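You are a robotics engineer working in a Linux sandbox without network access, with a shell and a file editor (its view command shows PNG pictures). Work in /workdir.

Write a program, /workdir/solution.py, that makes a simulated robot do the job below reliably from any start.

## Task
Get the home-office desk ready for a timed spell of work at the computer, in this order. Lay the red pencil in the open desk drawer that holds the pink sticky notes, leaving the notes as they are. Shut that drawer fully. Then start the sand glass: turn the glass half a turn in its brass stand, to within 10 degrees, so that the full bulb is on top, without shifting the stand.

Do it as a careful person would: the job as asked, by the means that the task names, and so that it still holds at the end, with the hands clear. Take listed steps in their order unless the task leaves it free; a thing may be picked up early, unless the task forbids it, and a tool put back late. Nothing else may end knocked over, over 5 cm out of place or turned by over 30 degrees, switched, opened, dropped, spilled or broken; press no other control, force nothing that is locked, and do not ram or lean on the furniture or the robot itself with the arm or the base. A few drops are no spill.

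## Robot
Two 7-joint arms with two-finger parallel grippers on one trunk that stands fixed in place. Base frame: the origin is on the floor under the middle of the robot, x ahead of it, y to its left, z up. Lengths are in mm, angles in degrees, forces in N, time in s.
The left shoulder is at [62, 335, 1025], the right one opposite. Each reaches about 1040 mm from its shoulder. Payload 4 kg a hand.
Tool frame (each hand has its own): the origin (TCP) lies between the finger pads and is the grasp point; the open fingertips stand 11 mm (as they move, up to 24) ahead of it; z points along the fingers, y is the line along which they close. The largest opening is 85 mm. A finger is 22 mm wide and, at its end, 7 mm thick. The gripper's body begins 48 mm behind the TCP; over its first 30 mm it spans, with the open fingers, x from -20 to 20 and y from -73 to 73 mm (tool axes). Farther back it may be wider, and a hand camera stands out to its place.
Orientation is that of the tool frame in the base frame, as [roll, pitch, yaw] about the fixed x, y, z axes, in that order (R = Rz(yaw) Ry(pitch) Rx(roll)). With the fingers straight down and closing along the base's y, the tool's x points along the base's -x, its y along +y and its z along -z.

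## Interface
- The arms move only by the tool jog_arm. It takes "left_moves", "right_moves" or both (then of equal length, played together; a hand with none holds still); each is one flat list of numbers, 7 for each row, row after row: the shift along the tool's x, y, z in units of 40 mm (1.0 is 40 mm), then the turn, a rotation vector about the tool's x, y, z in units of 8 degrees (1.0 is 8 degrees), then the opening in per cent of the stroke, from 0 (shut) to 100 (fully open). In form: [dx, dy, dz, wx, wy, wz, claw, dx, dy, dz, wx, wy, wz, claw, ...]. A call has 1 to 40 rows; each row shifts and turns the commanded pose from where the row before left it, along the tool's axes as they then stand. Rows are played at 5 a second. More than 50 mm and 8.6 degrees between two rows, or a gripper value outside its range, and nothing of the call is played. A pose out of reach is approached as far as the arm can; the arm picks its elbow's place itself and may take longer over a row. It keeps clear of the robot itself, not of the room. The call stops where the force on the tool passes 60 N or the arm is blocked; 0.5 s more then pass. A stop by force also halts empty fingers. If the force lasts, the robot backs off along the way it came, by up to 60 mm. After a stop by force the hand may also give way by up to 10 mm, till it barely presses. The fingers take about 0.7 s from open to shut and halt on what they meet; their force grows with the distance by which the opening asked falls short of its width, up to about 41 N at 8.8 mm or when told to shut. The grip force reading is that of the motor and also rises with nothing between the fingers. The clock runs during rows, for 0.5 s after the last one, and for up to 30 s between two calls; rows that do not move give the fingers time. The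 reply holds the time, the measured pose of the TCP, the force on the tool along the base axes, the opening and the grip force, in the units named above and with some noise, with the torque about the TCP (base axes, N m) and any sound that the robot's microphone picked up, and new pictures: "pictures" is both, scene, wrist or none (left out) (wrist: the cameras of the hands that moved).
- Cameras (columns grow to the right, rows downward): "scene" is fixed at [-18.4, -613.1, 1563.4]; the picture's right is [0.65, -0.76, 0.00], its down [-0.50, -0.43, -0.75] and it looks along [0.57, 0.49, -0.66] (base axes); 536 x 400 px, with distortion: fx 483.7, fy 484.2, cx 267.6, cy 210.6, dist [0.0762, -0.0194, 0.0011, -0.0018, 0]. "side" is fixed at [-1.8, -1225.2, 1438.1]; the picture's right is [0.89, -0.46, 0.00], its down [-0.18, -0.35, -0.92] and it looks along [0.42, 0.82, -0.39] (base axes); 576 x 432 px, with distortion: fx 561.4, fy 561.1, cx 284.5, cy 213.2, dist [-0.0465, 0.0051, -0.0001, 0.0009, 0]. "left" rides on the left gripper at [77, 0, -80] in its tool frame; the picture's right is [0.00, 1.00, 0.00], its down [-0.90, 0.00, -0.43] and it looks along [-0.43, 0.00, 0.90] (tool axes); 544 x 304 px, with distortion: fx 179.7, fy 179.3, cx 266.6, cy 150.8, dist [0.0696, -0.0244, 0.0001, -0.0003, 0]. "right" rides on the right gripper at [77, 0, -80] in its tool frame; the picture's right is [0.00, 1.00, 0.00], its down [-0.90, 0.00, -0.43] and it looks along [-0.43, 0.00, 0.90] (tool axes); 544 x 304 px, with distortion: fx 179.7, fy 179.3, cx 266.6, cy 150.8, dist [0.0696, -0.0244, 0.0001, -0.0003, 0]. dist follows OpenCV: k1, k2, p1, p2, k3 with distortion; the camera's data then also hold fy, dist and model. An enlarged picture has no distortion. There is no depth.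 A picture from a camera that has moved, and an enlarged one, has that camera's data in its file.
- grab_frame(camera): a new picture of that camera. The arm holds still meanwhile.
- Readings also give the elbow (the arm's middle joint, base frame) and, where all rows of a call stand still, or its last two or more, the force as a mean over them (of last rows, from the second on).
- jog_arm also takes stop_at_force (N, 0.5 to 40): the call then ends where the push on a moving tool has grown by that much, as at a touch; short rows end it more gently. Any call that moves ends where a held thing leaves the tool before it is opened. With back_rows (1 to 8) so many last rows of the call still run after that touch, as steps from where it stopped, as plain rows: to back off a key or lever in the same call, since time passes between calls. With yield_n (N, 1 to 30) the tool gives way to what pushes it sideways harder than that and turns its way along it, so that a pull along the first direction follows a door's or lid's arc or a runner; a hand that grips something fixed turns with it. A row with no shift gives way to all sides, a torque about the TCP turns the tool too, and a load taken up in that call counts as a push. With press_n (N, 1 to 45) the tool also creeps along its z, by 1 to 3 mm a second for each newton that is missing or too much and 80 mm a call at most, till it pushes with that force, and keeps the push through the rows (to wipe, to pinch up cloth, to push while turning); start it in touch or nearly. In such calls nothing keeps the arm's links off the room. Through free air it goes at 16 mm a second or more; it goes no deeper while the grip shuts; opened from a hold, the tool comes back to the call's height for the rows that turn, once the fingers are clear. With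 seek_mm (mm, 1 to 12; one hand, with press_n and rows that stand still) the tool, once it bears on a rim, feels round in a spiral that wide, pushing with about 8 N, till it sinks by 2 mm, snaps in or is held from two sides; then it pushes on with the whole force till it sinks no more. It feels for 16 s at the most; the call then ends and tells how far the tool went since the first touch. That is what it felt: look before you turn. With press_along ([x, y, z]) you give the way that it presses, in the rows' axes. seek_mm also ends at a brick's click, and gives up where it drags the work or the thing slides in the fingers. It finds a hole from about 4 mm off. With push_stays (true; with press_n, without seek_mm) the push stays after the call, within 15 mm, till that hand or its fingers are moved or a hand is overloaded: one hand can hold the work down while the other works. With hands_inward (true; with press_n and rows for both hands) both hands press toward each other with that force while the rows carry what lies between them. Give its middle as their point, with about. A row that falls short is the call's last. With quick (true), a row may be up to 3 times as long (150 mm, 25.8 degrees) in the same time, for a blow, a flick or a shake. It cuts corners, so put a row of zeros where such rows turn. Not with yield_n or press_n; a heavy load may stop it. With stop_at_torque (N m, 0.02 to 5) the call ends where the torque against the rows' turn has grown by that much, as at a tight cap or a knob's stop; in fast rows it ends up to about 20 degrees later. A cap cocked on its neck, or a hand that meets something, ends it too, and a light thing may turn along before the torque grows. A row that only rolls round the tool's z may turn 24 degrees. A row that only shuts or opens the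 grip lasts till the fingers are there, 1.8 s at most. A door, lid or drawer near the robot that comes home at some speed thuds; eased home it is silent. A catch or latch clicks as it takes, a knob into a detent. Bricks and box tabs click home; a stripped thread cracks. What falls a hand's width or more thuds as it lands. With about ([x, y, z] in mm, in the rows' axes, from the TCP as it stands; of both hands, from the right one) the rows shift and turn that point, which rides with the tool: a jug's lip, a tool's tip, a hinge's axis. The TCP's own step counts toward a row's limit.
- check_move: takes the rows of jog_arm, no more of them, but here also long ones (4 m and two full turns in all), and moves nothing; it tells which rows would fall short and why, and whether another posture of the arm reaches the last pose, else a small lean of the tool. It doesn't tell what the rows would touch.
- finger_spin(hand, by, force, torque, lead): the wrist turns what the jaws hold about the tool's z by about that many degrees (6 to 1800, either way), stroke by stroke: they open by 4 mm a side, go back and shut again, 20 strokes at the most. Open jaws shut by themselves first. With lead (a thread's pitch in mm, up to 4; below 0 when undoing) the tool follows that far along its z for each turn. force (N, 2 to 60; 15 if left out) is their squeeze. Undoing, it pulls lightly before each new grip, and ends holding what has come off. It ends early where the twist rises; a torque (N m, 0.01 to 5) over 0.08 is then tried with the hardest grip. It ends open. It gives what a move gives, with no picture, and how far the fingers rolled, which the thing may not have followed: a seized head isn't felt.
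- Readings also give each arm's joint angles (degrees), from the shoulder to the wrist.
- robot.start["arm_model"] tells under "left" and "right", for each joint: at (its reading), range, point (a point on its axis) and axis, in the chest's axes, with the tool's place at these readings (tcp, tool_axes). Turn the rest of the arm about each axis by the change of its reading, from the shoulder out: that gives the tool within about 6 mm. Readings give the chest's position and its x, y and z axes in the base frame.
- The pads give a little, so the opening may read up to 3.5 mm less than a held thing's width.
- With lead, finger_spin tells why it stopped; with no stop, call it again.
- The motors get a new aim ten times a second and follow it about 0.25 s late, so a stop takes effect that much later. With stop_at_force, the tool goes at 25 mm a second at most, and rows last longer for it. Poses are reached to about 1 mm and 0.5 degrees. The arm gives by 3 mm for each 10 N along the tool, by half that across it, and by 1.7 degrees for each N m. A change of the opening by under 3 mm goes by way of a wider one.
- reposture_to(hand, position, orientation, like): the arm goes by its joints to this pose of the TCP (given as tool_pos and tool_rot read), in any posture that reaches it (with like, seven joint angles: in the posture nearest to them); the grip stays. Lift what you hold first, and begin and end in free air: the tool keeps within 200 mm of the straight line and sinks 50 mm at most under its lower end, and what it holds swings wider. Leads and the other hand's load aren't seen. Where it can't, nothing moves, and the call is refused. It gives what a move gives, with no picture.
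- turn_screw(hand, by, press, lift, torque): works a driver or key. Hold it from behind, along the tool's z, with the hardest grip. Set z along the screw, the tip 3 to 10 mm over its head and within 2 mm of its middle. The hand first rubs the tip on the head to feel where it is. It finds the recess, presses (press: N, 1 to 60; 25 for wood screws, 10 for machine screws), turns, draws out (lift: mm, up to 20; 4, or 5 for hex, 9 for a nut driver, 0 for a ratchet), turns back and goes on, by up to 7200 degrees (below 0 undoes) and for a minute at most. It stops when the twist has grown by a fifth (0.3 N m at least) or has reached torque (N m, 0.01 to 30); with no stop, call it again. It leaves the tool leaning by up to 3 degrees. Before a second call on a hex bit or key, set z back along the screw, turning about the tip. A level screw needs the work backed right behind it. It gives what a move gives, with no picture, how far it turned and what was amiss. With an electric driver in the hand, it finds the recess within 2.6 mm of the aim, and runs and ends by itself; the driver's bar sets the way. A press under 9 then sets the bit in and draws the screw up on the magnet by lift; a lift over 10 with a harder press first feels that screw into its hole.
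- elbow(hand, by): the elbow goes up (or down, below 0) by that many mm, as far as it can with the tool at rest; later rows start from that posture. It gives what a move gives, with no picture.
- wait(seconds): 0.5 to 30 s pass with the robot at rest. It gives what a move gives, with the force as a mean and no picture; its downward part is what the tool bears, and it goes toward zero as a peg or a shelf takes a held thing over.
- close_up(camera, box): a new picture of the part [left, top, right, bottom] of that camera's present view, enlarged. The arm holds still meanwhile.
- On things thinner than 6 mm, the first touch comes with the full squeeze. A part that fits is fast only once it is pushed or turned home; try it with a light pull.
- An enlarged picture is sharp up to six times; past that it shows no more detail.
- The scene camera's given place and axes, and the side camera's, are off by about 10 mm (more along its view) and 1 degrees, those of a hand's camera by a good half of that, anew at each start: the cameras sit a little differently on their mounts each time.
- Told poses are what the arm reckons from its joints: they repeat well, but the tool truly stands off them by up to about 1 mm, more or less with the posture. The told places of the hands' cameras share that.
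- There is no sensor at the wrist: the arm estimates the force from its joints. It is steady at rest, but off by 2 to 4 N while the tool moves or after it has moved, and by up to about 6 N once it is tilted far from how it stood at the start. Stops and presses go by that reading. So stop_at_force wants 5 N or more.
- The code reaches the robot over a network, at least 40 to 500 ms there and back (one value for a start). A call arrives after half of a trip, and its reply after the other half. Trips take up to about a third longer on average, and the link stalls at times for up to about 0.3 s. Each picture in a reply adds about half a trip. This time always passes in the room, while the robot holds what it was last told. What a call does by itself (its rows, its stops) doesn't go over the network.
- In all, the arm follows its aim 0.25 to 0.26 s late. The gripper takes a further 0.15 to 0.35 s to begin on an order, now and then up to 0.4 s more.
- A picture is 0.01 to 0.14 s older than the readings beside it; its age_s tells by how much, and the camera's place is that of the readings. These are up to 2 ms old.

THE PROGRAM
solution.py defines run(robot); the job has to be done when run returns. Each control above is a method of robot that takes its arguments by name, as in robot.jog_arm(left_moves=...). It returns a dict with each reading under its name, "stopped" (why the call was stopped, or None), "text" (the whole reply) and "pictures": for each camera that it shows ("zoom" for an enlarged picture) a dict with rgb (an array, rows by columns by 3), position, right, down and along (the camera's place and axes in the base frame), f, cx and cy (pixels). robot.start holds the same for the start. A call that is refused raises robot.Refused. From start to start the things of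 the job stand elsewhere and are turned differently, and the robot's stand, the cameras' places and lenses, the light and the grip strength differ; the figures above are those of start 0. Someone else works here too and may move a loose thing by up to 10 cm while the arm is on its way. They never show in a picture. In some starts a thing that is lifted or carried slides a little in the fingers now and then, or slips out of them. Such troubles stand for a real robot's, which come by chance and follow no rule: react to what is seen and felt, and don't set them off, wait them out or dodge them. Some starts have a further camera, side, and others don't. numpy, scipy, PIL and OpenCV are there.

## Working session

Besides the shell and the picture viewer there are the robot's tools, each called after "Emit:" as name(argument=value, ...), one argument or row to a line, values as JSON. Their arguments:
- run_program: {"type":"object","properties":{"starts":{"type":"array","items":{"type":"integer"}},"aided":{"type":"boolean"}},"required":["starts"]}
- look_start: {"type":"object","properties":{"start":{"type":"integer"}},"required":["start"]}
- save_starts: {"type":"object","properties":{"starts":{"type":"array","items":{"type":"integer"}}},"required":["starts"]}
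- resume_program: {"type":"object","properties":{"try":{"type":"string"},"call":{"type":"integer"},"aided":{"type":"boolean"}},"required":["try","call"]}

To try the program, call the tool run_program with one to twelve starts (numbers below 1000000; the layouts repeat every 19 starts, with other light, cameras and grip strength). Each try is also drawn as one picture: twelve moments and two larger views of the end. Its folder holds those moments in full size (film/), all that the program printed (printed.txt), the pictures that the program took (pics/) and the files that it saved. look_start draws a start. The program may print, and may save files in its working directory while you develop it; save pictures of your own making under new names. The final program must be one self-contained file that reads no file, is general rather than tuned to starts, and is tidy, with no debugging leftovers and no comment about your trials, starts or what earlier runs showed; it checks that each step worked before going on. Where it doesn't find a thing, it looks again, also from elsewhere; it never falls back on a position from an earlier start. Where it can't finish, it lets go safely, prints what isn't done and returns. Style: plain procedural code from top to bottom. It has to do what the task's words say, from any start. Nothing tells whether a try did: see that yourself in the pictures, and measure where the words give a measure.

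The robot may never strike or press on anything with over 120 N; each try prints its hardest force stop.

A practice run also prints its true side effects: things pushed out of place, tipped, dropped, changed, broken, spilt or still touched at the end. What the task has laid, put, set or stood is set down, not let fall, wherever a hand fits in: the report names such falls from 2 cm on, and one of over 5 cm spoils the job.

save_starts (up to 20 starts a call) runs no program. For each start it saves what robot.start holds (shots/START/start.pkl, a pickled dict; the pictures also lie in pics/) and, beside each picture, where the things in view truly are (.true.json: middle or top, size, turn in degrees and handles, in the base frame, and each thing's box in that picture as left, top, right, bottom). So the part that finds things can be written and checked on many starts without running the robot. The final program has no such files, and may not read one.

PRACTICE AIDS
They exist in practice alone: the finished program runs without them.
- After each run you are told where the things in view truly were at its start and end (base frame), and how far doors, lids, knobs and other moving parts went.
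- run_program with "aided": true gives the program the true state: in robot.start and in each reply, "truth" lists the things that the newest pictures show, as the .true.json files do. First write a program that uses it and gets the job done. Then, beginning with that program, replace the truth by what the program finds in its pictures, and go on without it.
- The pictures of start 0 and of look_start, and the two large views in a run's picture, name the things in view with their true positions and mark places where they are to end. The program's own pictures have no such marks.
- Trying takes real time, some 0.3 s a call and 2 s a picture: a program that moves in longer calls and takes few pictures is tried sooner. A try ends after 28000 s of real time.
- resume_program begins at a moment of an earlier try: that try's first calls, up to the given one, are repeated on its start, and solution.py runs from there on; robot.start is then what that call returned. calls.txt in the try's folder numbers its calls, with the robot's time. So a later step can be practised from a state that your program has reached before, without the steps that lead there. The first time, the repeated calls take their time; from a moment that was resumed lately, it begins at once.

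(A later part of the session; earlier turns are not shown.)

Emit:
run_program(
  starts=[47567,49582,51521,53270,55171,59086,60873,62736,64751],
)

```text
start 47567: the program ran to its end; ended at 185 s after 106 calls; force stops 0; side effects: none; picture: runs/029_start47567/film.png
truly, at the start (base frame, mm): pencil middle [654.0, 25.0, 754.0], turned -26.0 degrees; left desk drawer floor top [455.0, -96.0, 637.0], turned -90.0 degrees; left desk drawer middle [455.0, -96.0, 656.0], slid to 200.0 (shut 0.0, open 320.0); sand glass frame middle [876.0, -22.0, 895.0], turned to 0.0 degrees (shut 0.0, open 180.0); ctrl key middle [574.0, -302.0, 761.0], slid to -0.0 (shut 0.0, open 2.0); alt key middle [574.0, -327.0, 761.0], slid to -0.0 (shut 0.0, open 2.0); shift key middle [594.0, -312.0, 761.0], slid to -0.0 (shut 0.0, open 2.0); caps key middle [615.0, -307.0, 761.0], slid to -0.0 (shut 0.0, open 2.0); z key middle [594.0, -344.0, 761.0], slid to -0.0 (shut 0.0, open 2.0); a key middle [615.0, -334.0, 761.0], slid to -0.0 (shut 0.0, open 2.0); x key middle [594.0, -363.0, 761.0], slid to -0.0 (shut 0.0, open 2.0); tab key middle [635.0, -305.0, 761.0], slid to -0.0 (shut 0.0, open 2.0); space key middle [574.0, -392.0, 761.0], slid to -0.0 (shut 0.0, open 2.0); s key middle [615.0, -353.0, 761.0], slid to -0.0 (shut 0.0, open 2.0); q key middle [635.0, -329.0, 761.0], slid to -0.0 (shut 0.0, open 2.0); c key middle [594.0, -383.0, 761.0], slid to -0.0 (shut 0.0, open 2.0)
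truly, at the end (base frame, mm): pencil middle [625.0, -150.0, 641.0], turned 0.0 degrees; left desk drawer middle [655.0, -96.0, 656.0], slid to -0.0 (shut 0.0, open 320.0); sand glass frame middle [876.0, -21.0, 895.0], turned to 177.7 degrees (shut 0.0, open 180.0); dishwasher start button middle [362.0, 696.0, 837.0], slid to -0.0 (shut 0.0, open 2.0); dishwasher power button middle [362.0, 756.0, 837.0], slid to -0.0 (shut 0.0, open 2.0); potted succulent middle [806.0, -103.0, 810.0], turned -90.0 degrees; ctrl key middle [574.0, -302.0, 761.0], slid to -0.0 (shut 0.0, open 2.0); caps key middle [615.0, -307.0, 761.0], slid to -0.0 (shut 0.0, open 2.0); tab key middle [635.0, -305.0, 761.0], slid to -0.0 (shut 0.0, open 2.0); one key middle [656.0, -300.0, 761.0], slid to -0.0 (shut 0.0, open 2.0); shift key middle [594.0, -312.0, 761.0], slid to -0.0 (shut 0.0, open 2.0); esc key middle [676.0, -305.0, 761.0], slid to -0.0 (shut 0.0, open 2.0); alt key middle [574.0, -327.0, 761.0], slid to -0.0 (shut 0.0, open 2.0); two key middle [656.0, -319.0, 761.0], slid to -0.0 (shut 0.0, open 2.0); q key middle [635.0, -329.0, 761.0], slid to -0.0 (shut 0.0, open 2.0); a key middle [615.0, -334.0, 761.0], slid to -0.0 (shut 0.0, open 2.0)
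truly, parts that move: left desk drawer slides from 0 (shut) to 320 (open) mm: 200 at the start, -0 to 200 on the way, -0 at the end; sand glass frame turns from 0 (shut) to 180 (open) degrees: 0 at the start, 0 to 177.7 on the way, 177.7 at the end; ctrl key slides from 0 (shut) to 2 (open) mm: -0 at the start, -0 to -0 on the way, -0 at the end; alt key slides from 0 (shut) to 2 (open) mm: -0 at the start, -0 to -0 on the way, -0 at the end; shift key slides from 0 (shut) to 2 (open) mm: -0 at the start, -0 to -0 on the way, -0 at the end; caps key slides from 0 (shut) to 2 (open) mm: -0 at the start, -0 to -0 on the way, -0 at the end; z key slides from 0 (shut) to 2 (open) mm: -0 at the start, -0 to -0 on the way, -0 at the end; a key slides from 0 (shut) to 2 (open) mm: -0 at the start, -0 to -0 on the way, -0 at the end
The glass is turned by 178 degrees; its stand is 1 mm from where it was.
Done: the pencil is in the drawer, the drawer is shut and the sand glass runs.

start 49582: the program ran to its end; ended at 200 s after 118 calls; force stops 0; side effects: none; picture: runs/029_start49582/film.png
truly, at the start (base frame, mm): pencil middle [593.0, -213.0, 754.0], turned -90.0 degrees; left desk drawer floor top [405.0, -147.0, 637.0], turned -90.0 degrees; left desk drawer middle [405.0, -147.0, 656.0], slid to 200.0 (shut 0.0, open 320.0); sand glass frame middle [824.0, -73.0, 895.0], turned to 0.0 degrees (shut 0.0, open 180.0); ctrl key middle [524.0, -352.0, 761.0], slid to -0.0 (shut 0.0, open 2.0); alt key middle [524.0, -377.0, 761.0], slid to -0.0 (shut 0.0, open 2.0); shift key middle [544.0, -362.0, 761.0], slid to -0.0 (shut 0.0, open 2.0); caps key middle [565.0, -357.0, 761.0], slid to -0.0 (shut 0.0, open 2.0); z key middle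 [544.0, -394.0, 761.0], slid to -0.0 (shut 0.0, open 2.0); a key middle [565.0, -384.0, 761.0], slid to -0.0 (shut 0.0, open 2.0); x key middle [544.0, -413.0, 761.0], slid to -0.0 (shut 0.0, open 2.0); tab key middle [585.0, -355.0, 761.0], slid to -0.0 (shut 0.0, open 2.0); space key middle [524.0, -442.0, 761.0], slid to -0.0 (shut 0.0, open 2.0); s key middle [565.0, -403.0, 761.0], slid to -0.0 (shut 0.0, open 2.0); q key middle [585.0, -379.0, 761.0], slid to -0.0 (shut 0.0, open 2.0); c key middle [544.0, -433.0, 761.0], slid to -0.0 (shut 0.0, open 2.0)
truly, at the end (base frame, mm): pencil middle [559.0, -228.0, 641.0], turned 180.0 degrees; left desk drawer middle [605.0, -147.0, 656.0], slid to -0.0 (shut 0.0, open 320.0); sand glass frame middle [824.0, -71.0, 895.0], turned to 174.8 degrees (shut 0.0, open 180.0); dishwasher start button middle [312.0, 646.0, 837.0], slid to -0.0 (shut 0.0, open 2.0); dishwasher power button middle [312.0, 706.0, 837.0], slid to -0.0 (shut 0.0, open 2.0); potted succulent middle [756.0, -153.0, 810.0], turned -90.0 degrees; ctrl key middle [524.0, -352.0, 761.0], slid to -0.0 (shut 0.0, open 2.0); caps key middle [565.0, -357.0, 761.0], slid to -0.0 (shut 0.0, open 2.0); tab key middle [585.0, -355.0, 761.0], slid to -0.0 (shut 0.0, open 2.0); one key middle [606.0, -350.0, 761.0], slid to -0.0 (shut 0.0, open 2.0); shift key middle [544.0, -362.0, 761.0], slid to -0.0 (shut 0.0, open 2.0); esc key middle [626.0, -355.0, 761.0], slid to -0.0 (shut 0.0, open 2.0); alt key middle [524.0, -377.0, 761.0], slid to -0.0 (shut 0.0, open 2.0); two key middle [606.0, -369.0, 761.0], slid to -0.0 (shut 0.0, open 2.0); q key middle [585.0, -379.0, 761.0], slid to -0.0 (shut 0.0, open 2.0); a key middle [565.0, -384.0, 761.0], slid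 to -0.0 (shut 0.0, open 2.0)
truly, parts that move: left desk drawer slides from 0 (shut) to 320 (open) mm: 200 at the start, -0 to 200 on the way, -0 at the end; sand glass frame turns from 0 (shut) to 180 (open) degrees: 0 at the start, 0 to 174.8 on the way, 174.8 at the end; ctrl key slides from 0 (shut) to 2 (open) mm: -0 at the start, -0 to -0 on the way, -0 at the end; alt key slides from 0 (shut) to 2 (open) mm: -0 at the start, -0 to -0 on the way, -0 at the end; shift key slides from 0 (shut) to 2 (open) mm: -0 at the start, -0 to -0 on the way, -0 at the end; caps key slides from 0 (shut) to 2 (open) mm: -0 at the start, -0 to -0 on the way, -0 at the end; z key slides from 0 (shut) to 2 (open) mm: -0 at the start, -0 to -0 on the way, -0 at the end; a key slides from 0 (shut) to 2 (open) mm: -0 at the start, -0 to -0 on the way, -0 at the end
The glass is turned by 175 degrees; its stand is 0 mm from where it was.
Done: the pencil is in the drawer, the drawer is shut and the sand glass runs.

start 51521: the program ran to its end; ended at 245 s after 110 calls; force stops 0; side effects: none; picture: runs/029_start51521/film.png
truly, at the start (base frame, mm): pencil middle [691.0, 432.0, 754.0], turned -166.0 degrees; left desk drawer floor top [531.0, 324.0, 637.0], turned -45.0 degrees; left desk drawer middle [532.0, 324.0, 656.0], slid to 200.0 (shut 0.0, open 320.0); sand glass frame middle [746.0, 674.0, 895.0], turned to 0.0 degrees (shut 0.0, open 180.0)
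truly, at the end (base frame, mm): pencil middle [696.0, 377.0, 641.0], turned -135.0 degrees; left desk drawer middle [673.0, 466.0, 656.0], slid to -0.0 (shut 0.0, open 320.0); sand glass frame middle [746.0, 674.0, 895.0], turned to 177.2 degrees (shut 0.0, open 180.0); potted succulent middle [754.0, 569.0, 810.0], turned -45.0 degrees; ctrl key middle [761.0, 263.0, 761.0], slid to -0.0 (shut 0.0, open 2.0); caps key middle [793.0, 288.0, 761.0], slid to -0.0 (shut 0.0, open 2.0); tab key middle [806.0, 305.0, 761.0], slid to -0.0 (shut 0.0, open 2.0); one key middle [817.0, 323.0, 761.0], slid to -0.0 (shut 0.0, open 2.0); shift key middle [782.0, 271.0, 761.0], slid to -0.0 (shut 0.0, open 2.0); esc key middle [835.0, 334.0, 761.0], slid to -0.0 (shut 0.0, open 2.0); alt key middle [778.0, 246.0, 761.0], slid to -0.0 (shut 0.0, open 2.0); two key middle [831.0, 309.0, 761.0], slid to -0.0 (shut 0.0, open 2.0); q key middle [823.0, 287.0, 761.0], slid to -0.0 (shut 0.0, open 2.0); a key middle [812.0, 269.0, 761.0], slid to -0.0 (shut 0.0, open 2.0); sand glass middle [738.0, 682.0, 828.0], turned -45.0 degrees; z key middle [805.0, 248.0, 761.0], slid to -0.0 (shut 0.0, open 2.0)
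truly, parts that move: left desk drawer slides from 0 (shut) to 320 (open) mm: 200 at the start, -0 to 200 on the way, -0 at the end; sand glass frame turns from 0 (shut) to 180 (open) degrees: 0 at the start, 0 to 177.2 on the way, 177.2 at the end; ctrl key slides from 0 (shut) to 2 (open) mm: -0 at the start, -0 to -0 on the way, -0 at the end; alt key slides from 0 (shut) to 2 (open) mm: -0 at the start, -0 to -0 on the way, -0 at the end; shift key slides from 0 (shut) to 2 (open) mm: -0 at the start, -0 to -0 on the way, -0 at the end; caps key slides from 0 (shut) to 2 (open) mm: -0 at the start, -0 to -0 on the way, -0 at the end; z key slides from 0 (shut) to 2 (open) mm: -0 at the start, -0 to -0 on the way, -0 at the end; tab key slides from 0 (shut) to 2 (open) mm: -0 at the start, -0 to -0 on the way, -0 at the end
The glass is turned by 177 degrees; its stand is 1 mm from where it was.
Done: the pencil is in the drawer, the drawer is shut and the sand glass runs.

start 53270: the program ran to its end; ended at 234 s after 108 calls; force stops 0; side effects: none; picture: runs/029_start53270/film.png
truly, at the start (base frame, mm): pencil middle [665.0, 38.0, 754.0], turned -93.0 degrees; left desk drawer floor top [455.0, 3.0, 637.0], turned -90.0 degrees; left desk drawer middle [455.0, 3.0, 656.0], slid to 200.0 (shut 0.0, open 320.0); sand glass frame middle [854.0, 35.0, 895.0], turned to 0.0 degrees (shut 0.0, open 180.0); ctrl key middle [574.0, -202.0, 761.0], slid to -0.0 (shut 0.0, open 2.0); alt key middle [574.0, -227.0, 761.0], slid to -0.0 (shut 0.0, open 2.0); shift key middle [594.0, -212.0, 761.0], slid to -0.0 (shut 0.0, open 2.0); z key middle [594.0, -244.0, 761.0], slid to -0.0 (shut 0.0, open 2.0); caps key middle [615.0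, -207.0, 761.0], slid to -0.0 (shut 0.0, open 2.0); x key middle [594.0, -263.0, 761.0], slid to -0.0 (shut 0.0, open 2.0); a key middle [615.0, -234.0, 761.0], slid to -0.0 (shut 0.0, open 2.0); space key middle [574.0, -292.0, 761.0], slid to -0.0 (shut 0.0, open 2.0); tab key middle [635.0, -205.0, 761.0], slid to -0.0 (shut 0.0, open 2.0); s key middle [615.0, -254.0, 761.0], slid to -0.0 (shut 0.0, open 2.0); c key middle [594.0, -283.0, 761.0], slid to -0.0 (shut 0.0, open 2.0); q key middle [635.0, -229.0, 761.0], slid to -0.0 (shut 0.0, open 2.0)
truly, at the end (base frame, mm): pencil middle [623.0, -76.0, 641.0], turned 0.0 degrees; left desk drawer middle [655.0, 3.0, 656.0], slid to -0.0 (shut 0.0, open 320.0); sand glass frame middle [854.0, 35.0, 895.0], turned to 175.9 degrees (shut 0.0, open 180.0); potted succulent middle [786.0, -45.0, 810.0], turned -90.0 degrees; ctrl key middle [574.0, -202.0, 761.0], slid to -0.0 (shut 0.0, open 2.0); caps key middle [615.0, -207.0, 761.0], slid to -0.0 (shut 0.0, open 2.0); tab key middle [635.0, -205.0, 761.0], slid to -0.0 (shut 0.0, open 2.0); one key middle [656.0, -200.0, 761.0], slid to -0.0 (shut 0.0, open 2.0); shift key middle [594.0, -212.0, 761.0], slid to -0.0 (shut 0.0, open 2.0); esc key middle [676.0, -205.0, 761.0], slid to -0.0 (shut 0.0, open 2.0); alt key middle [574.0, -227.0, 761.0], slid to -0.0 (shut 0.0, open 2.0); two key middle [656.0, -219.0, 761.0], slid to -0.0 (shut 0.0, open 2.0); sand glass middle [854.0, 47.0, 828.0], turned -90.0 degrees; q key middle [635.0, -229.0, 761.0], slid to -0.0 (shut 0.0, open 2.0); a key middle [615.0, -234.0, 761.0], slid to -0.0 (shut 0.0, open 2.0); z key middle [594.0, -244.0, 761.0], slid to -0.0 (shut 0.0, open 2.0)
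truly, parts that move: left desk drawer slides from 0 (shut) to 320 (open) mm: 200 at the start, -0 to 200 on the way, -0 at the end; sand glass frame turns from 0 (shut) to 180 (open) degrees: 0 at the start, 0 to 175.9 on the way, 175.9 at the end; ctrl key slides from 0 (shut) to 2 (open) mm: -0 at the start, -0 to -0 on the way, -0 at the end; alt key slides from 0 (shut) to 2 (open) mm: -0 at the start, -0 to -0 on the way, -0 at the end; shift key slides from 0 (shut) to 2 (open) mm: -0 at the start, -0 to -0 on the way, -0 at the end; z key slides from 0 (shut) to 2 (open) mm: -0 at the start, -0 to -0 on the way, -0 at the end; caps key slides from 0 (shut) to 2 (open) mm: -0 at the start, -0 to -0 on the way, -0 at the end; x key slides from 0 (shut) to 2 (open) mm: -0 at the start, -0 to -0 on the way, -0 at the end
The glass is turned by 176 degrees; its stand is 1 mm from where it was.
Done: the pencil is in the drawer, the drawer is shut and the sand glass runs.

start 55171: the program ran to its end; ended at 203 s after 110 calls; force stops 0; side effects: none; picture: runs/029_start55171/film.png
truly, at the start (base frame, mm): pencil middle [584.0, 160.0, 754.0], turned 168.0 degrees; left desk drawer floor top [455.0, 103.0, 637.0], turned -90.0 degrees; left desk drawer middle [455.0, 103.0, 656.0], slid to 200.0 (shut 0.0, open 320.0); sand glass frame middle [854.0, 136.0, 895.0], turned to -0.0 degrees (shut 0.0, open 180.0); ctrl key middle [574.0, -102.0, 761.0], slid to -0.0 (shut 0.0, open 2.0); alt key middle [574.0, -127.0, 761.0], slid to -0.0 (shut 0.0, open 2.0); shift key middle [594.0, -112.0, 761.0], slid to -0.0 (shut 0.0, open 2.0); z key middle [594.0, -144.0, 761.0], slid to -0.0 (shut 0.0, open 2.0); caps key middle [615.0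, -107.0, 761.0], slid to -0.0 (shut 0.0, open 2.0); x key middle [594.0, -163.0, 761.0], slid to -0.0 (shut 0.0, open 2.0); a key middle [615.0, -134.0, 761.0], slid to -0.0 (shut 0.0, open 2.0); space key middle [574.0, -192.0, 761.0], slid to -0.0 (shut 0.0, open 2.0); tab key middle [635.0, -105.0, 761.0], slid to -0.0 (shut 0.0, open 2.0); s key middle [615.0, -154.0, 761.0], slid to -0.0 (shut 0.0, open 2.0); c key middle [594.0, -183.0, 761.0], slid to -0.0 (shut 0.0, open 2.0); q key middle [635.0, -129.0, 761.0], slid to -0.0 (shut 0.0, open 2.0)
truly, at the end (base frame, mm): pencil middle [611.0, 23.0, 641.0], turned 180.0 degrees; left desk drawer middle [655.0, 103.0, 656.0], slid to -0.0 (shut 0.0, open 320.0); sand glass frame middle [854.0, 135.0, 895.0], turned to 178.9 degrees (shut 0.0, open 180.0); potted succulent middle [786.0, 54.0, 810.0], turned -90.0 degrees; ctrl key middle [574.0, -102.0, 761.0], slid to -0.0 (shut 0.0, open 2.0); caps key middle [615.0, -107.0, 761.0], slid to -0.0 (shut 0.0, open 2.0); tab key middle [635.0, -105.0, 761.0], slid to -0.0 (shut 0.0, open 2.0); one key middle [656.0, -100.0, 761.0], slid to -0.0 (shut 0.0, open 2.0); shift key middle [594.0, -112.0, 761.0], slid to -0.0 (shut 0.0, open 2.0); esc key middle [676.0, -105.0, 761.0], slid to -0.0 (shut 0.0, open 2.0); alt key middle [574.0, -127.0, 761.0], slid to -0.0 (shut 0.0, open 2.0); two key middle [656.0, -119.0, 761.0], slid to -0.0 (shut 0.0, open 2.0); sand glass middle [854.0, 147.0, 828.0], turned -90.0 degrees; q key middle [635.0, -129.0, 761.0], slid to -0.0 (shut 0.0, open 2.0); a key middle [615.0, -134.0, 761.0], slid to -0.0 (shut 0.0, open 2.0); z key middle [594.0, -144.0, 761.0], slid to -0.0 (shut 0.0, open 2.0)
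truly, parts that move: left desk drawer slides from 0 (shut) to 320 (open) mm: 200 at the start, -0 to 200 on the way, -0 at the end; sand glass frame turns from 0 (shut) to 180 (open) degrees: -0 at the start, -0 to 178.9 on the way, 178.9 at the end; ctrl key slides from 0 (shut) to 2 (open) mm: -0 at the start, -0 to -0 on the way, -0 at the end; alt key slides from 0 (shut) to 2 (open) mm: -0 at the start, -0 to -0 on the way, -0 at the end; shift key slides from 0 (shut) to 2 (open) mm: -0 at the start, -0 to -0 on the way, -0 at the end; z key slides from 0 (shut) to 2 (open) mm: -0 at the start, -0 to -0 on the way, -0 at the end; caps key slides from 0 (shut) to 2 (open) mm: -0 at the start, -0 to -0 on the way, -0 at the end; x key slides from 0 (shut) to 2 (open) mm: -0 at the start, -0 to -0 on the way, -0 at the end
The glass is turned by 178 degrees; its stand is 1 mm from where it was.
Done: the pencil is in the drawer, the drawer is shut and the sand glass runs.

start 59086: the program ran to its end; ended at 220 s after 106 calls; force stops 0; side effects: none; picture: runs/029_start59086/film.png
truly, at the start (base frame, mm): pencil middle [700.0, -427.0, 754.0], turned 10.0 degrees; left desk drawer floor top [505.0, -346.0, 637.0], turned -90.0 degrees; left desk drawer middle [505.0, -346.0, 656.0], slid to 200.0 (shut 0.0, open 320.0); sand glass frame middle [873.0, -272.0, 895.0], turned to 0.0 degrees (shut 0.0, open 180.0)
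truly, at the end (base frame, mm): pencil middle [674.0, -425.0, 641.0], turned 0.0 degrees; left desk drawer middle [705.0, -346.0, 656.0], slid to -0.0 (shut 0.0, open 320.0); sand glass frame middle [873.0, -272.0, 895.0], turned to 177.6 degrees (shut 0.0, open 180.0); dishwasher power button middle [412.0, 506.0, 837.0], slid to -0.0 (shut 0.0, open 2.0); potted succulent middle [805.0, -353.0, 810.0], turned -90.0 degrees; dishwasher start button middle [412.0, 447.0, 837.0], slid to -0.0 (shut 0.0, open 2.0); ctrl key middle [624.0, -552.0, 761.0], slid to -0.0 (shut 0.0, open 2.0); sand glass middle [873.0, -261.0, 828.0], turned -90.0 degrees; caps key middle [665.0, -557.0, 761.0], slid to -0.0 (shut 0.0, open 2.0); tab key middle [685.0, -555.0, 761.0], slid to -0.0 (shut 0.0, open 2.0); one key middle [706.0, -550.0, 761.0], slid to -0.0 (shut 0.0, open 2.0); dishwasher sign middle [416.0, 616.0, 738.0], turned -90.0 degrees; shift key middle [644.0, -562.0, 761.0], slid to -0.0 (shut 0.0, open 2.0); sign slider middle [411.0, 654.0, 738.0], slid to -0.0 (shut 0.0, open 76.0); esc key middle [726.0, -555.0, 761.0], slid to -0.0 (shut 0.0, open 2.0); alt key middle [624.0, -577.0, 761.0], slid to -0.0 (shut 0.0, open 2.0)
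truly, parts that move: left desk drawer slides from 0 (shut) to 320 (open) mm: 200 at the start, -0 to 200 on the way, -0 at the end; sand glass frame turns from 0 (shut) to 180 (open) degrees: 0 at the start, 0 to 177.6 on the way, 177.6 at the end; dishwasher power button slides from 0 (shut) to 2 (open) mm: -0 at the start, -0 to -0 on the way, -0 at the end; dishwasher start button slides from 0 (shut) to 2 (open) mm: -0 at the start, -0 to -0 on the way, -0 at the end; sign slider slides from 0 (shut) to 76 (open) mm: -0 at the start, -0 to -0 on the way, -0 at the end; ctrl key slides from 0 (shut) to 2 (open) mm: -0 at the start, -0 to -0 on the way, -0 at the end; alt key slides from 0 (shut) to 2 (open) mm: -0 at the start, -0 to -0 on the way, -0 at the end; shift key slides from 0 (shut) to 2 (open) mm: -0 at the start, -0 to -0 on the way, -0 at the end
The glass is turned by 178 degrees; its stand is 0 mm from where it was.
Done: the pencil is in the drawer, the drawer is shut and the sand glass runs.

start 60873: the program ran to its end; ended at 227 s after 125 calls; force stops 0; side effects: none; picture: runs/029_start60873/film.png
truly, at the start (base frame, mm): pencil middle [801.0, -99.0, 754.0], turned -107.0 degrees; left desk drawer floor top [555.0, -97.0, 637.0], turned -90.0 degrees; left desk drawer middle [555.0, -97.0, 656.0], slid to 200.0 (shut 0.0, open 320.0); sand glass frame middle [954.0, -65.0, 895.0], turned to 0.0 degrees (shut 0.0, open 180.0)
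truly, at the end (base frame, mm): pencil middle [711.0, -173.0, 641.0], turned 180.0 degrees; left desk drawer middle [755.0, -97.0, 656.0], slid to -0.0 (shut 0.0, open 320.0); sand glass frame middle [954.0, -65.0, 895.0], turned to 176.8 degrees (shut 0.0, open 180.0); potted succulent middle [886.0, -145.0, 810.0], turned -90.0 degrees; dishwasher start button middle [462.0, 696.0, 837.0], slid to -0.0 (shut 0.0, open 2.0); dishwasher power button middle [462.0, 756.0, 837.0], slid to -0.0 (shut 0.0, open 2.0); ctrl key middle [674.0, -302.0, 761.0], slid to -0.0 (shut 0.0, open 2.0); caps key middle [715.0, -307.0, 761.0], slid to -0.0 (shut 0.0, open 2.0); tab key middle [735.0, -305.0, 761.0], slid to -0.0 (shut 0.0, open 2.0); one key middle [756.0, -300.0, 761.0], slid to -0.0 (shut 0.0, open 2.0); shift key middle [694.0, -312.0, 761.0], slid to -0.0 (shut 0.0, open 2.0); esc key middle [776.0, -305.0, 761.0], slid to -0.0 (shut 0.0, open 2.0); alt key middle [674.0, -327.0, 761.0], slid to -0.0 (shut 0.0, open 2.0); sand glass middle [954.0, -53.0, 828.0], turned -90.0 degrees; two key middle [756.0, -319.0, 761.0], slid to -0.0 (shut 0.0, open 2.0); q key middle [735.0, -329.0, 761.0], slid to -0.0 (shut 0.0, open 2.0)
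truly, parts that move: left desk drawer slides from 0 (shut) to 320 (open) mm: 200 at the start, -0 to 200 on the way, -0 at the end; sand glass frame turns from 0 (shut) to 180 (open) degrees: 0 at the start, 0 to 176.8 on the way, 176.8 at the end; dishwasher start button slides from 0 (shut) to 2 (open) mm: -0 at the start, -0 to -0 on the way, -0 at the end; dishwasher power button slides from 0 (shut) to 2 (open) mm: -0 at the start, -0 to -0 on the way, -0 at the end; ctrl key slides from 0 (shut) to 2 (open) mm: -0 at the start, -0 to -0 on the way, -0 at the end; alt key slides from 0 (shut) to 2 (open) mm: -0 at the start, -0 to -0 on the way, -0 at the end; shift key slides from 0 (shut) to 2 (open) mm: -0 at the start, -0 to -0 on the way, -0 at the end; caps key slides from 0 (shut) to 2 (open) mm: -0 at the start, -0 to -0 on the way, -0 at the end
The pencil has slipped from the fingers; looking for it.
The glass is turned by 177 degrees; its stand is 1 mm from where it was.
Done: the pencil is in the drawer, the drawer is shut and the sand glass runs.

start 62736: the program ran to its end; ended at 201 s after 106 calls; force stops 0; side effects: none; picture: runs/029_start62736/film.png
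truly, at the start (base frame, mm): pencil middle [720.0, -119.0, 754.0], turned -29.0 degrees; left desk drawer floor top [555.0, -97.0, 637.0], turned -90.0 degrees; left desk drawer middle [555.0, -97.0, 656.0], slid to 200.0 (shut 0.0, open 320.0); sand glass frame middle [954.0, -35.0, 895.0], turned to 0.0 degrees (shut 0.0, open 180.0); ctrl key middle [674.0, -302.0, 761.0], slid to -0.0 (shut 0.0, open 2.0); alt key middle [674.0, -327.0, 761.0], slid to -0.0 (shut 0.0, open 2.0); shift key middle [694.0, -312.0, 761.0], slid to -0.0 (shut 0.0, open 2.0); z key middle [694.0, -344.0, 761.0], slid to -0.0 (shut 0.0, open 2.0); space key middle [674.0, -393.0, 761.0], slid to -0.0 (shut 0.0, open 2.0); x key middle [694.0, -363.0, 761.0], slid to -0.0 (shut 0.0, open 2.0); caps key middle [715.0, -307.0, 761.0], slid to -0.0 (shut 0.0, open 2.0); c key middle [694.0, -383.0, 761.0], slid to -0.0 (shut 0.0, open 2.0); a key middle [715.0, -334.0, 761.0], slid to -0.0 (shut 0.0, open 2.0); s key middle [715.0, -354.0, 761.0], slid to -0.0 (shut 0.0, open 2.0); v key middle [694.0, -402.0, 761.0], slid to -0.0 (shut 0.0, open 2.0); d key middle [715.0, -373.0, 761.0], slid to -0.0 (shut 0.0, open 2.0)
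truly, at the end (base frame, mm): pencil middle [725.0, -172.0, 641.0], turned 0.0 degrees; left desk drawer middle [755.0, -97.0, 656.0], slid to -0.0 (shut 0.0, open 320.0); sand glass frame middle [954.0, -35.0, 895.0], turned to 177.4 degrees (shut 0.0, open 180.0); potted succulent middle [886.0, -115.0, 810.0], turned -90.0 degrees; dishwasher start button middle [462.0, 696.0, 837.0], slid to -0.0 (shut 0.0, open 2.0); dishwasher power button middle [462.0, 756.0, 837.0], slid to -0.0 (shut 0.0, open 2.0); ctrl key middle [674.0, -302.0, 761.0], slid to -0.0 (shut 0.0, open 2.0); caps key middle [715.0, -307.0, 761.0], slid to -0.0 (shut 0.0, open 2.0); tab key middle [735.0, -305.0, 761.0], slid to -0.0 (shut 0.0, open 2.0); one key middle [756.0, -300.0, 761.0], slid to -0.0 (shut 0.0, open 2.0); shift key middle [694.0, -312.0, 761.0], slid to -0.0 (shut 0.0, open 2.0); esc key middle [776.0, -305.0, 761.0], slid to -0.0 (shut 0.0, open 2.0); alt key middle [674.0, -327.0, 761.0], slid to -0.0 (shut 0.0, open 2.0); two key middle [756.0, -319.0, 761.0], slid to -0.0 (shut 0.0, open 2.0); sand glass middle [954.0, -23.0, 828.0], turned -90.0 degrees; q key middle [735.0, -329.0, 761.0], slid to -0.0 (shut 0.0, open 2.0)
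truly, parts that move: left desk drawer slides from 0 (shut) to 320 (open) mm: 200 at the start, -0 to 200 on the way, -0 at the end; sand glass frame turns from 0 (shut) to 180 (open) degrees: 0 at the start, 0 to 177.4 on the way, 177.4 at the end; ctrl key slides from 0 (shut) to 2 (open) mm: -0 at the start, -0 to -0 on the way, -0 at the end; alt key slides from 0 (shut) to 2 (open) mm: -0 at the start, -0 to -0 on the way, -0 at the end; shift key slides from 0 (shut) to 2 (open) mm: -0 at the start, -0 to -0 on the way, -0 at the end; z key slides from 0 (shut) to 2 (open) mm: -0 at the start, -0 to -0 on the way, -0 at the end; space key slides from 0 (shut) to 2 (open) mm: -0 at the start, -0 to -0 on the way, -0 at the end; x key slides from 0 (shut) to 2 (open) mm: -0 at the start, -0 to -0 on the way, -0 at the end
The glass is turned by 178 degrees; its stand is 0 mm from where it was.
Done: the pencil is in the drawer, the drawer is shut and the sand glass runs.

start 64751: the program ran to its end; ended at 198 s after 106 calls; force stops 0; side effects: none; picture: runs/029_start64751/film.png
truly, at the start (base frame, mm): pencil middle [729.0, -130.0, 754.0], turned -9.0 degrees; left desk drawer floor top [555.0, -96.0, 637.0], turned -90.0 degrees; left desk drawer middle [555.0, -96.0, 656.0], slid to 200.0 (shut 0.0, open 320.0); sand glass frame middle [976.0, -22.0, 895.0], turned to 0.0 degrees (shut 0.0, open 180.0); ctrl key middle [674.0, -302.0, 761.0], slid to -0.0 (shut 0.0, open 2.0); alt key middle [674.0, -327.0, 761.0], slid to -0.0 (shut 0.0, open 2.0); shift key middle [694.0, -312.0, 761.0], slid to -0.0 (shut 0.0, open 2.0); z key middle [694.0, -344.0, 761.0], slid to -0.0 (shut 0.0, open 2.0); caps key middle [715.0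, -307.0, 761.0], slid to -0.0 (shut 0.0, open 2.0); space key middle [674.0, -392.0, 761.0], slid to -0.0 (shut 0.0, open 2.0); x key middle [694.0, -363.0, 761.0], slid to -0.0 (shut 0.0, open 2.0); a key middle [715.0, -334.0, 761.0], slid to -0.0 (shut 0.0, open 2.0); c key middle [694.0, -383.0, 761.0], slid to -0.0 (shut 0.0, open 2.0); s key middle [715.0, -353.0, 761.0], slid to -0.0 (shut 0.0, open 2.0); tab key middle [735.0, -305.0, 761.0], slid to -0.0 (shut 0.0, open 2.0); v key middle [694.0, -402.0, 761.0], slid to -0.0 (shut 0.0, open 2.0)
truly, at the end (base frame, mm): pencil middle [725.0, -173.0, 641.0], turned 0.0 degrees; left desk drawer middle [755.0, -96.0, 656.0], slid to -0.0 (shut 0.0, open 320.0); sand glass frame middle [976.0, -21.0, 895.0], turned to 178.1 degrees (shut 0.0, open 180.0); dishwasher start button middle [462.0, 696.0, 837.0], slid to -0.0 (shut 0.0, open 2.0); potted succulent middle [906.0, -103.0, 810.0], turned -90.0 degrees; dishwasher power button middle [462.0, 756.0, 837.0], slid to -0.0 (shut 0.0, open 2.0); ctrl key middle [674.0, -302.0, 761.0], slid to -0.0 (shut 0.0, open 2.0); caps key middle [715.0, -307.0, 761.0], slid to -0.0 (shut 0.0, open 2.0); tab key middle [735.0, -305.0, 761.0], slid to -0.0 (shut 0.0, open 2.0); one key middle [756.0, -300.0, 761.0], slid to -0.0 (shut 0.0, open 2.0); shift key middle [694.0, -312.0, 761.0], slid to -0.0 (shut 0.0, open 2.0); esc key middle [776.0, -305.0, 761.0], slid to -0.0 (shut 0.0, open 2.0); alt key middle [674.0, -327.0, 761.0], slid to -0.0 (shut 0.0, open 2.0); two key middle [756.0, -319.0, 761.0], slid to -0.0 (shut 0.0, open 2.0); q key middle [735.0, -329.0, 761.0], slid to -0.0 (shut 0.0, open 2.0); a key middle [715.0, -334.0, 761.0], slid to -0.0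 (shut 0.0, open 2.0)
truly, parts that move: left desk drawer slides from 0 (shut) to 320 (open) mm: 200 at the start, -0 to 200 on the way, -0 at the end; sand glass frame turns from 0 (shut) to 180 (open) degrees: 0 at the start, 0 to 178.1 on the way, 178.1 at the end; ctrl key slides from 0 (shut) to 2 (open) mm: -0 at the start, -0 to -0 on the way, -0 at the end; alt key slides from 0 (shut) to 2 (open) mm: -0 at the start, -0 to -0 on the way, -0 at the end; shift key slides from 0 (shut) to 2 (open) mm: -0 at the start, -0 to -0 on the way, -0 at the end; z key slides from 0 (shut) to 2 (open) mm: -0 at the start, -0 to -0 on the way, -0 at the end; caps key slides from 0 (shut) to 2 (open) mm: -0 at the start, -0 to -0 on the way, -0 at the end; space key slides from 0 (shut) to 2 (open) mm: -0 at the start, -0 to -0 on the way, -0 at the end
The glass is turned by 178 degrees; its stand is 2 mm from where it was.
Done: the pencil is in the drawer, the drawer is shut and the sand glass runs.
```

View /workdir/runs/029_start60873/film.png

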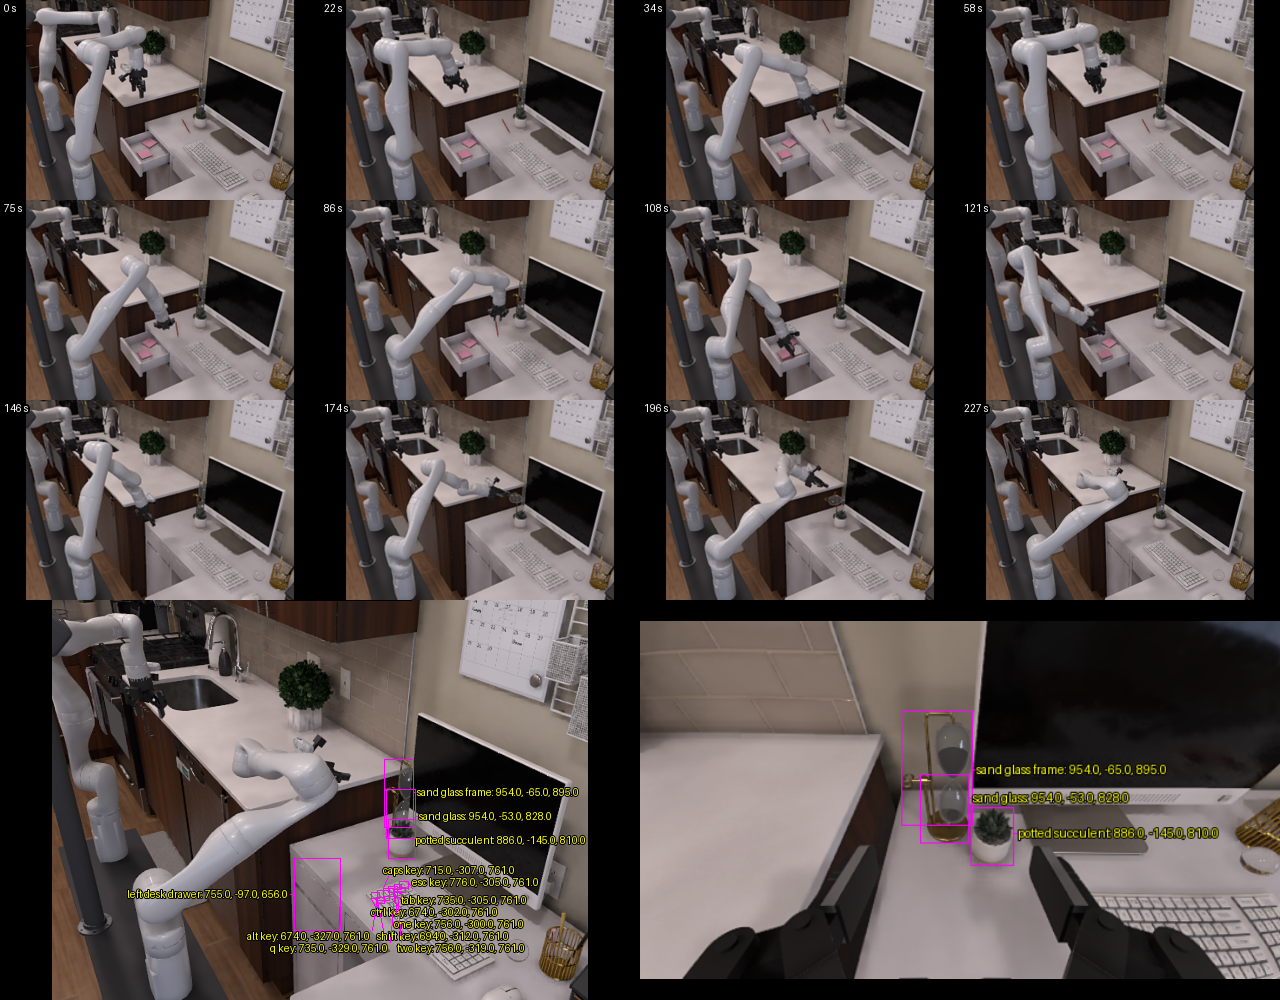

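```bash
cd /workdir && md5sum solution.py && python -m py_compile solution.py && wc -l solution.py && ls runs/029_start60873 && cat runs/029_start60873/printed.txt && cat runs/029_start60873/calls.txt | head -80
```

```text
261baa8054315c74cb16b55817a3f0d1  solution.py
1330 solution.py
calls.txt
film
film.png
pics
printed.txt
solution.py
The pencil has slipped from the fingers; looking for it.
The glass is turned by 177 degrees; its stand is 1 mm from where it was.
Done: the pencil is in the drawer, the drawer is shut and the sand glass runs.
1 8.4 s reposture_to
2 16.5 s reposture_to
3 18.0 s jog_arm
4 18.1 s grab_frame
5 22.5 s check_move
6 24.5 s jog_arm
7 24.7 s grab_frame
8 24.9 s check_move
9 28.5 s jog_arm
10 28.6 s grab_frame
11 28.9 s check_move
12 31.3 s jog_arm
13 31.4 s grab_frame
14 31.7 s check_move
15 34.0 s jog_arm
16 34.2 s grab_frame
17 34.4 s check_move
18 36.9 s jog_arm
19 37.1 s grab_frame
20 39.1 s check_move
21 43.1 s jog_arm
22 46.9 s jog_arm
23 57.6 s reposture_to
24 57.7 s check_move
25 61.3 s jog_arm
26 62.8 s elbow
27 62.9 s grab_frame
28 64.3 s jog_arm
29 67.0 s jog_arm
30 67.1 s grab_frame
31 68.9 s jog_arm
32 70.1 s jog_arm
33 73.5 s jog_arm
34 74.9 s jog_arm
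35 75.0 s check_move
36 78.7 s jog_arm
37 78.8 s grab_frame
38 80.0 s check_move
39 85.5 s jog_arm
40 86.5 s elbow
41 86.6 s grab_frame
42 87.9 s jog_arm
43 90.6 s jog_arm
44 90.7 s grab_frame
45 92.7 s jog_arm
46 93.9 s jog_arm
47 98.3 s jog_arm
48 98.4 s grab_frame
49 101.3 s jog_arm
50 108.2 s jog_arm
51 111.6 s jog_arm
52 112.4 s jog_arm
53 114.1 s jog_arm
54 116.3 s jog_arm
55 116.5 s check_move
56 119.5 s jog_arm
57 119.6 s grab_frame
58 120.7 s check_move
59 123.9 s jog_arm
60 126.7 s elbow
61 127.0 s check_move
62 128.4 s jog_arm
63 137.0 s jog_arm
64 141.2 s jog_arm
65 143.4 s jog_arm
66 143.6 s check_move
67 146.1 s jog_arm
68 146.2 s grab_frame
69 146.5 s check_move
70 149.4 s jog_arm
71 149.5 s grab_frame
72 149.8 s close_up
73 150.0 s check_move
74 153.2 s jog_arm
75 153.3 s grab_frame
76 153.5 s close_up
77 153.8 s check_move
78 155.8 s jog_arm
79 155.9 s grab_frame
80 156.1 s close_up
```

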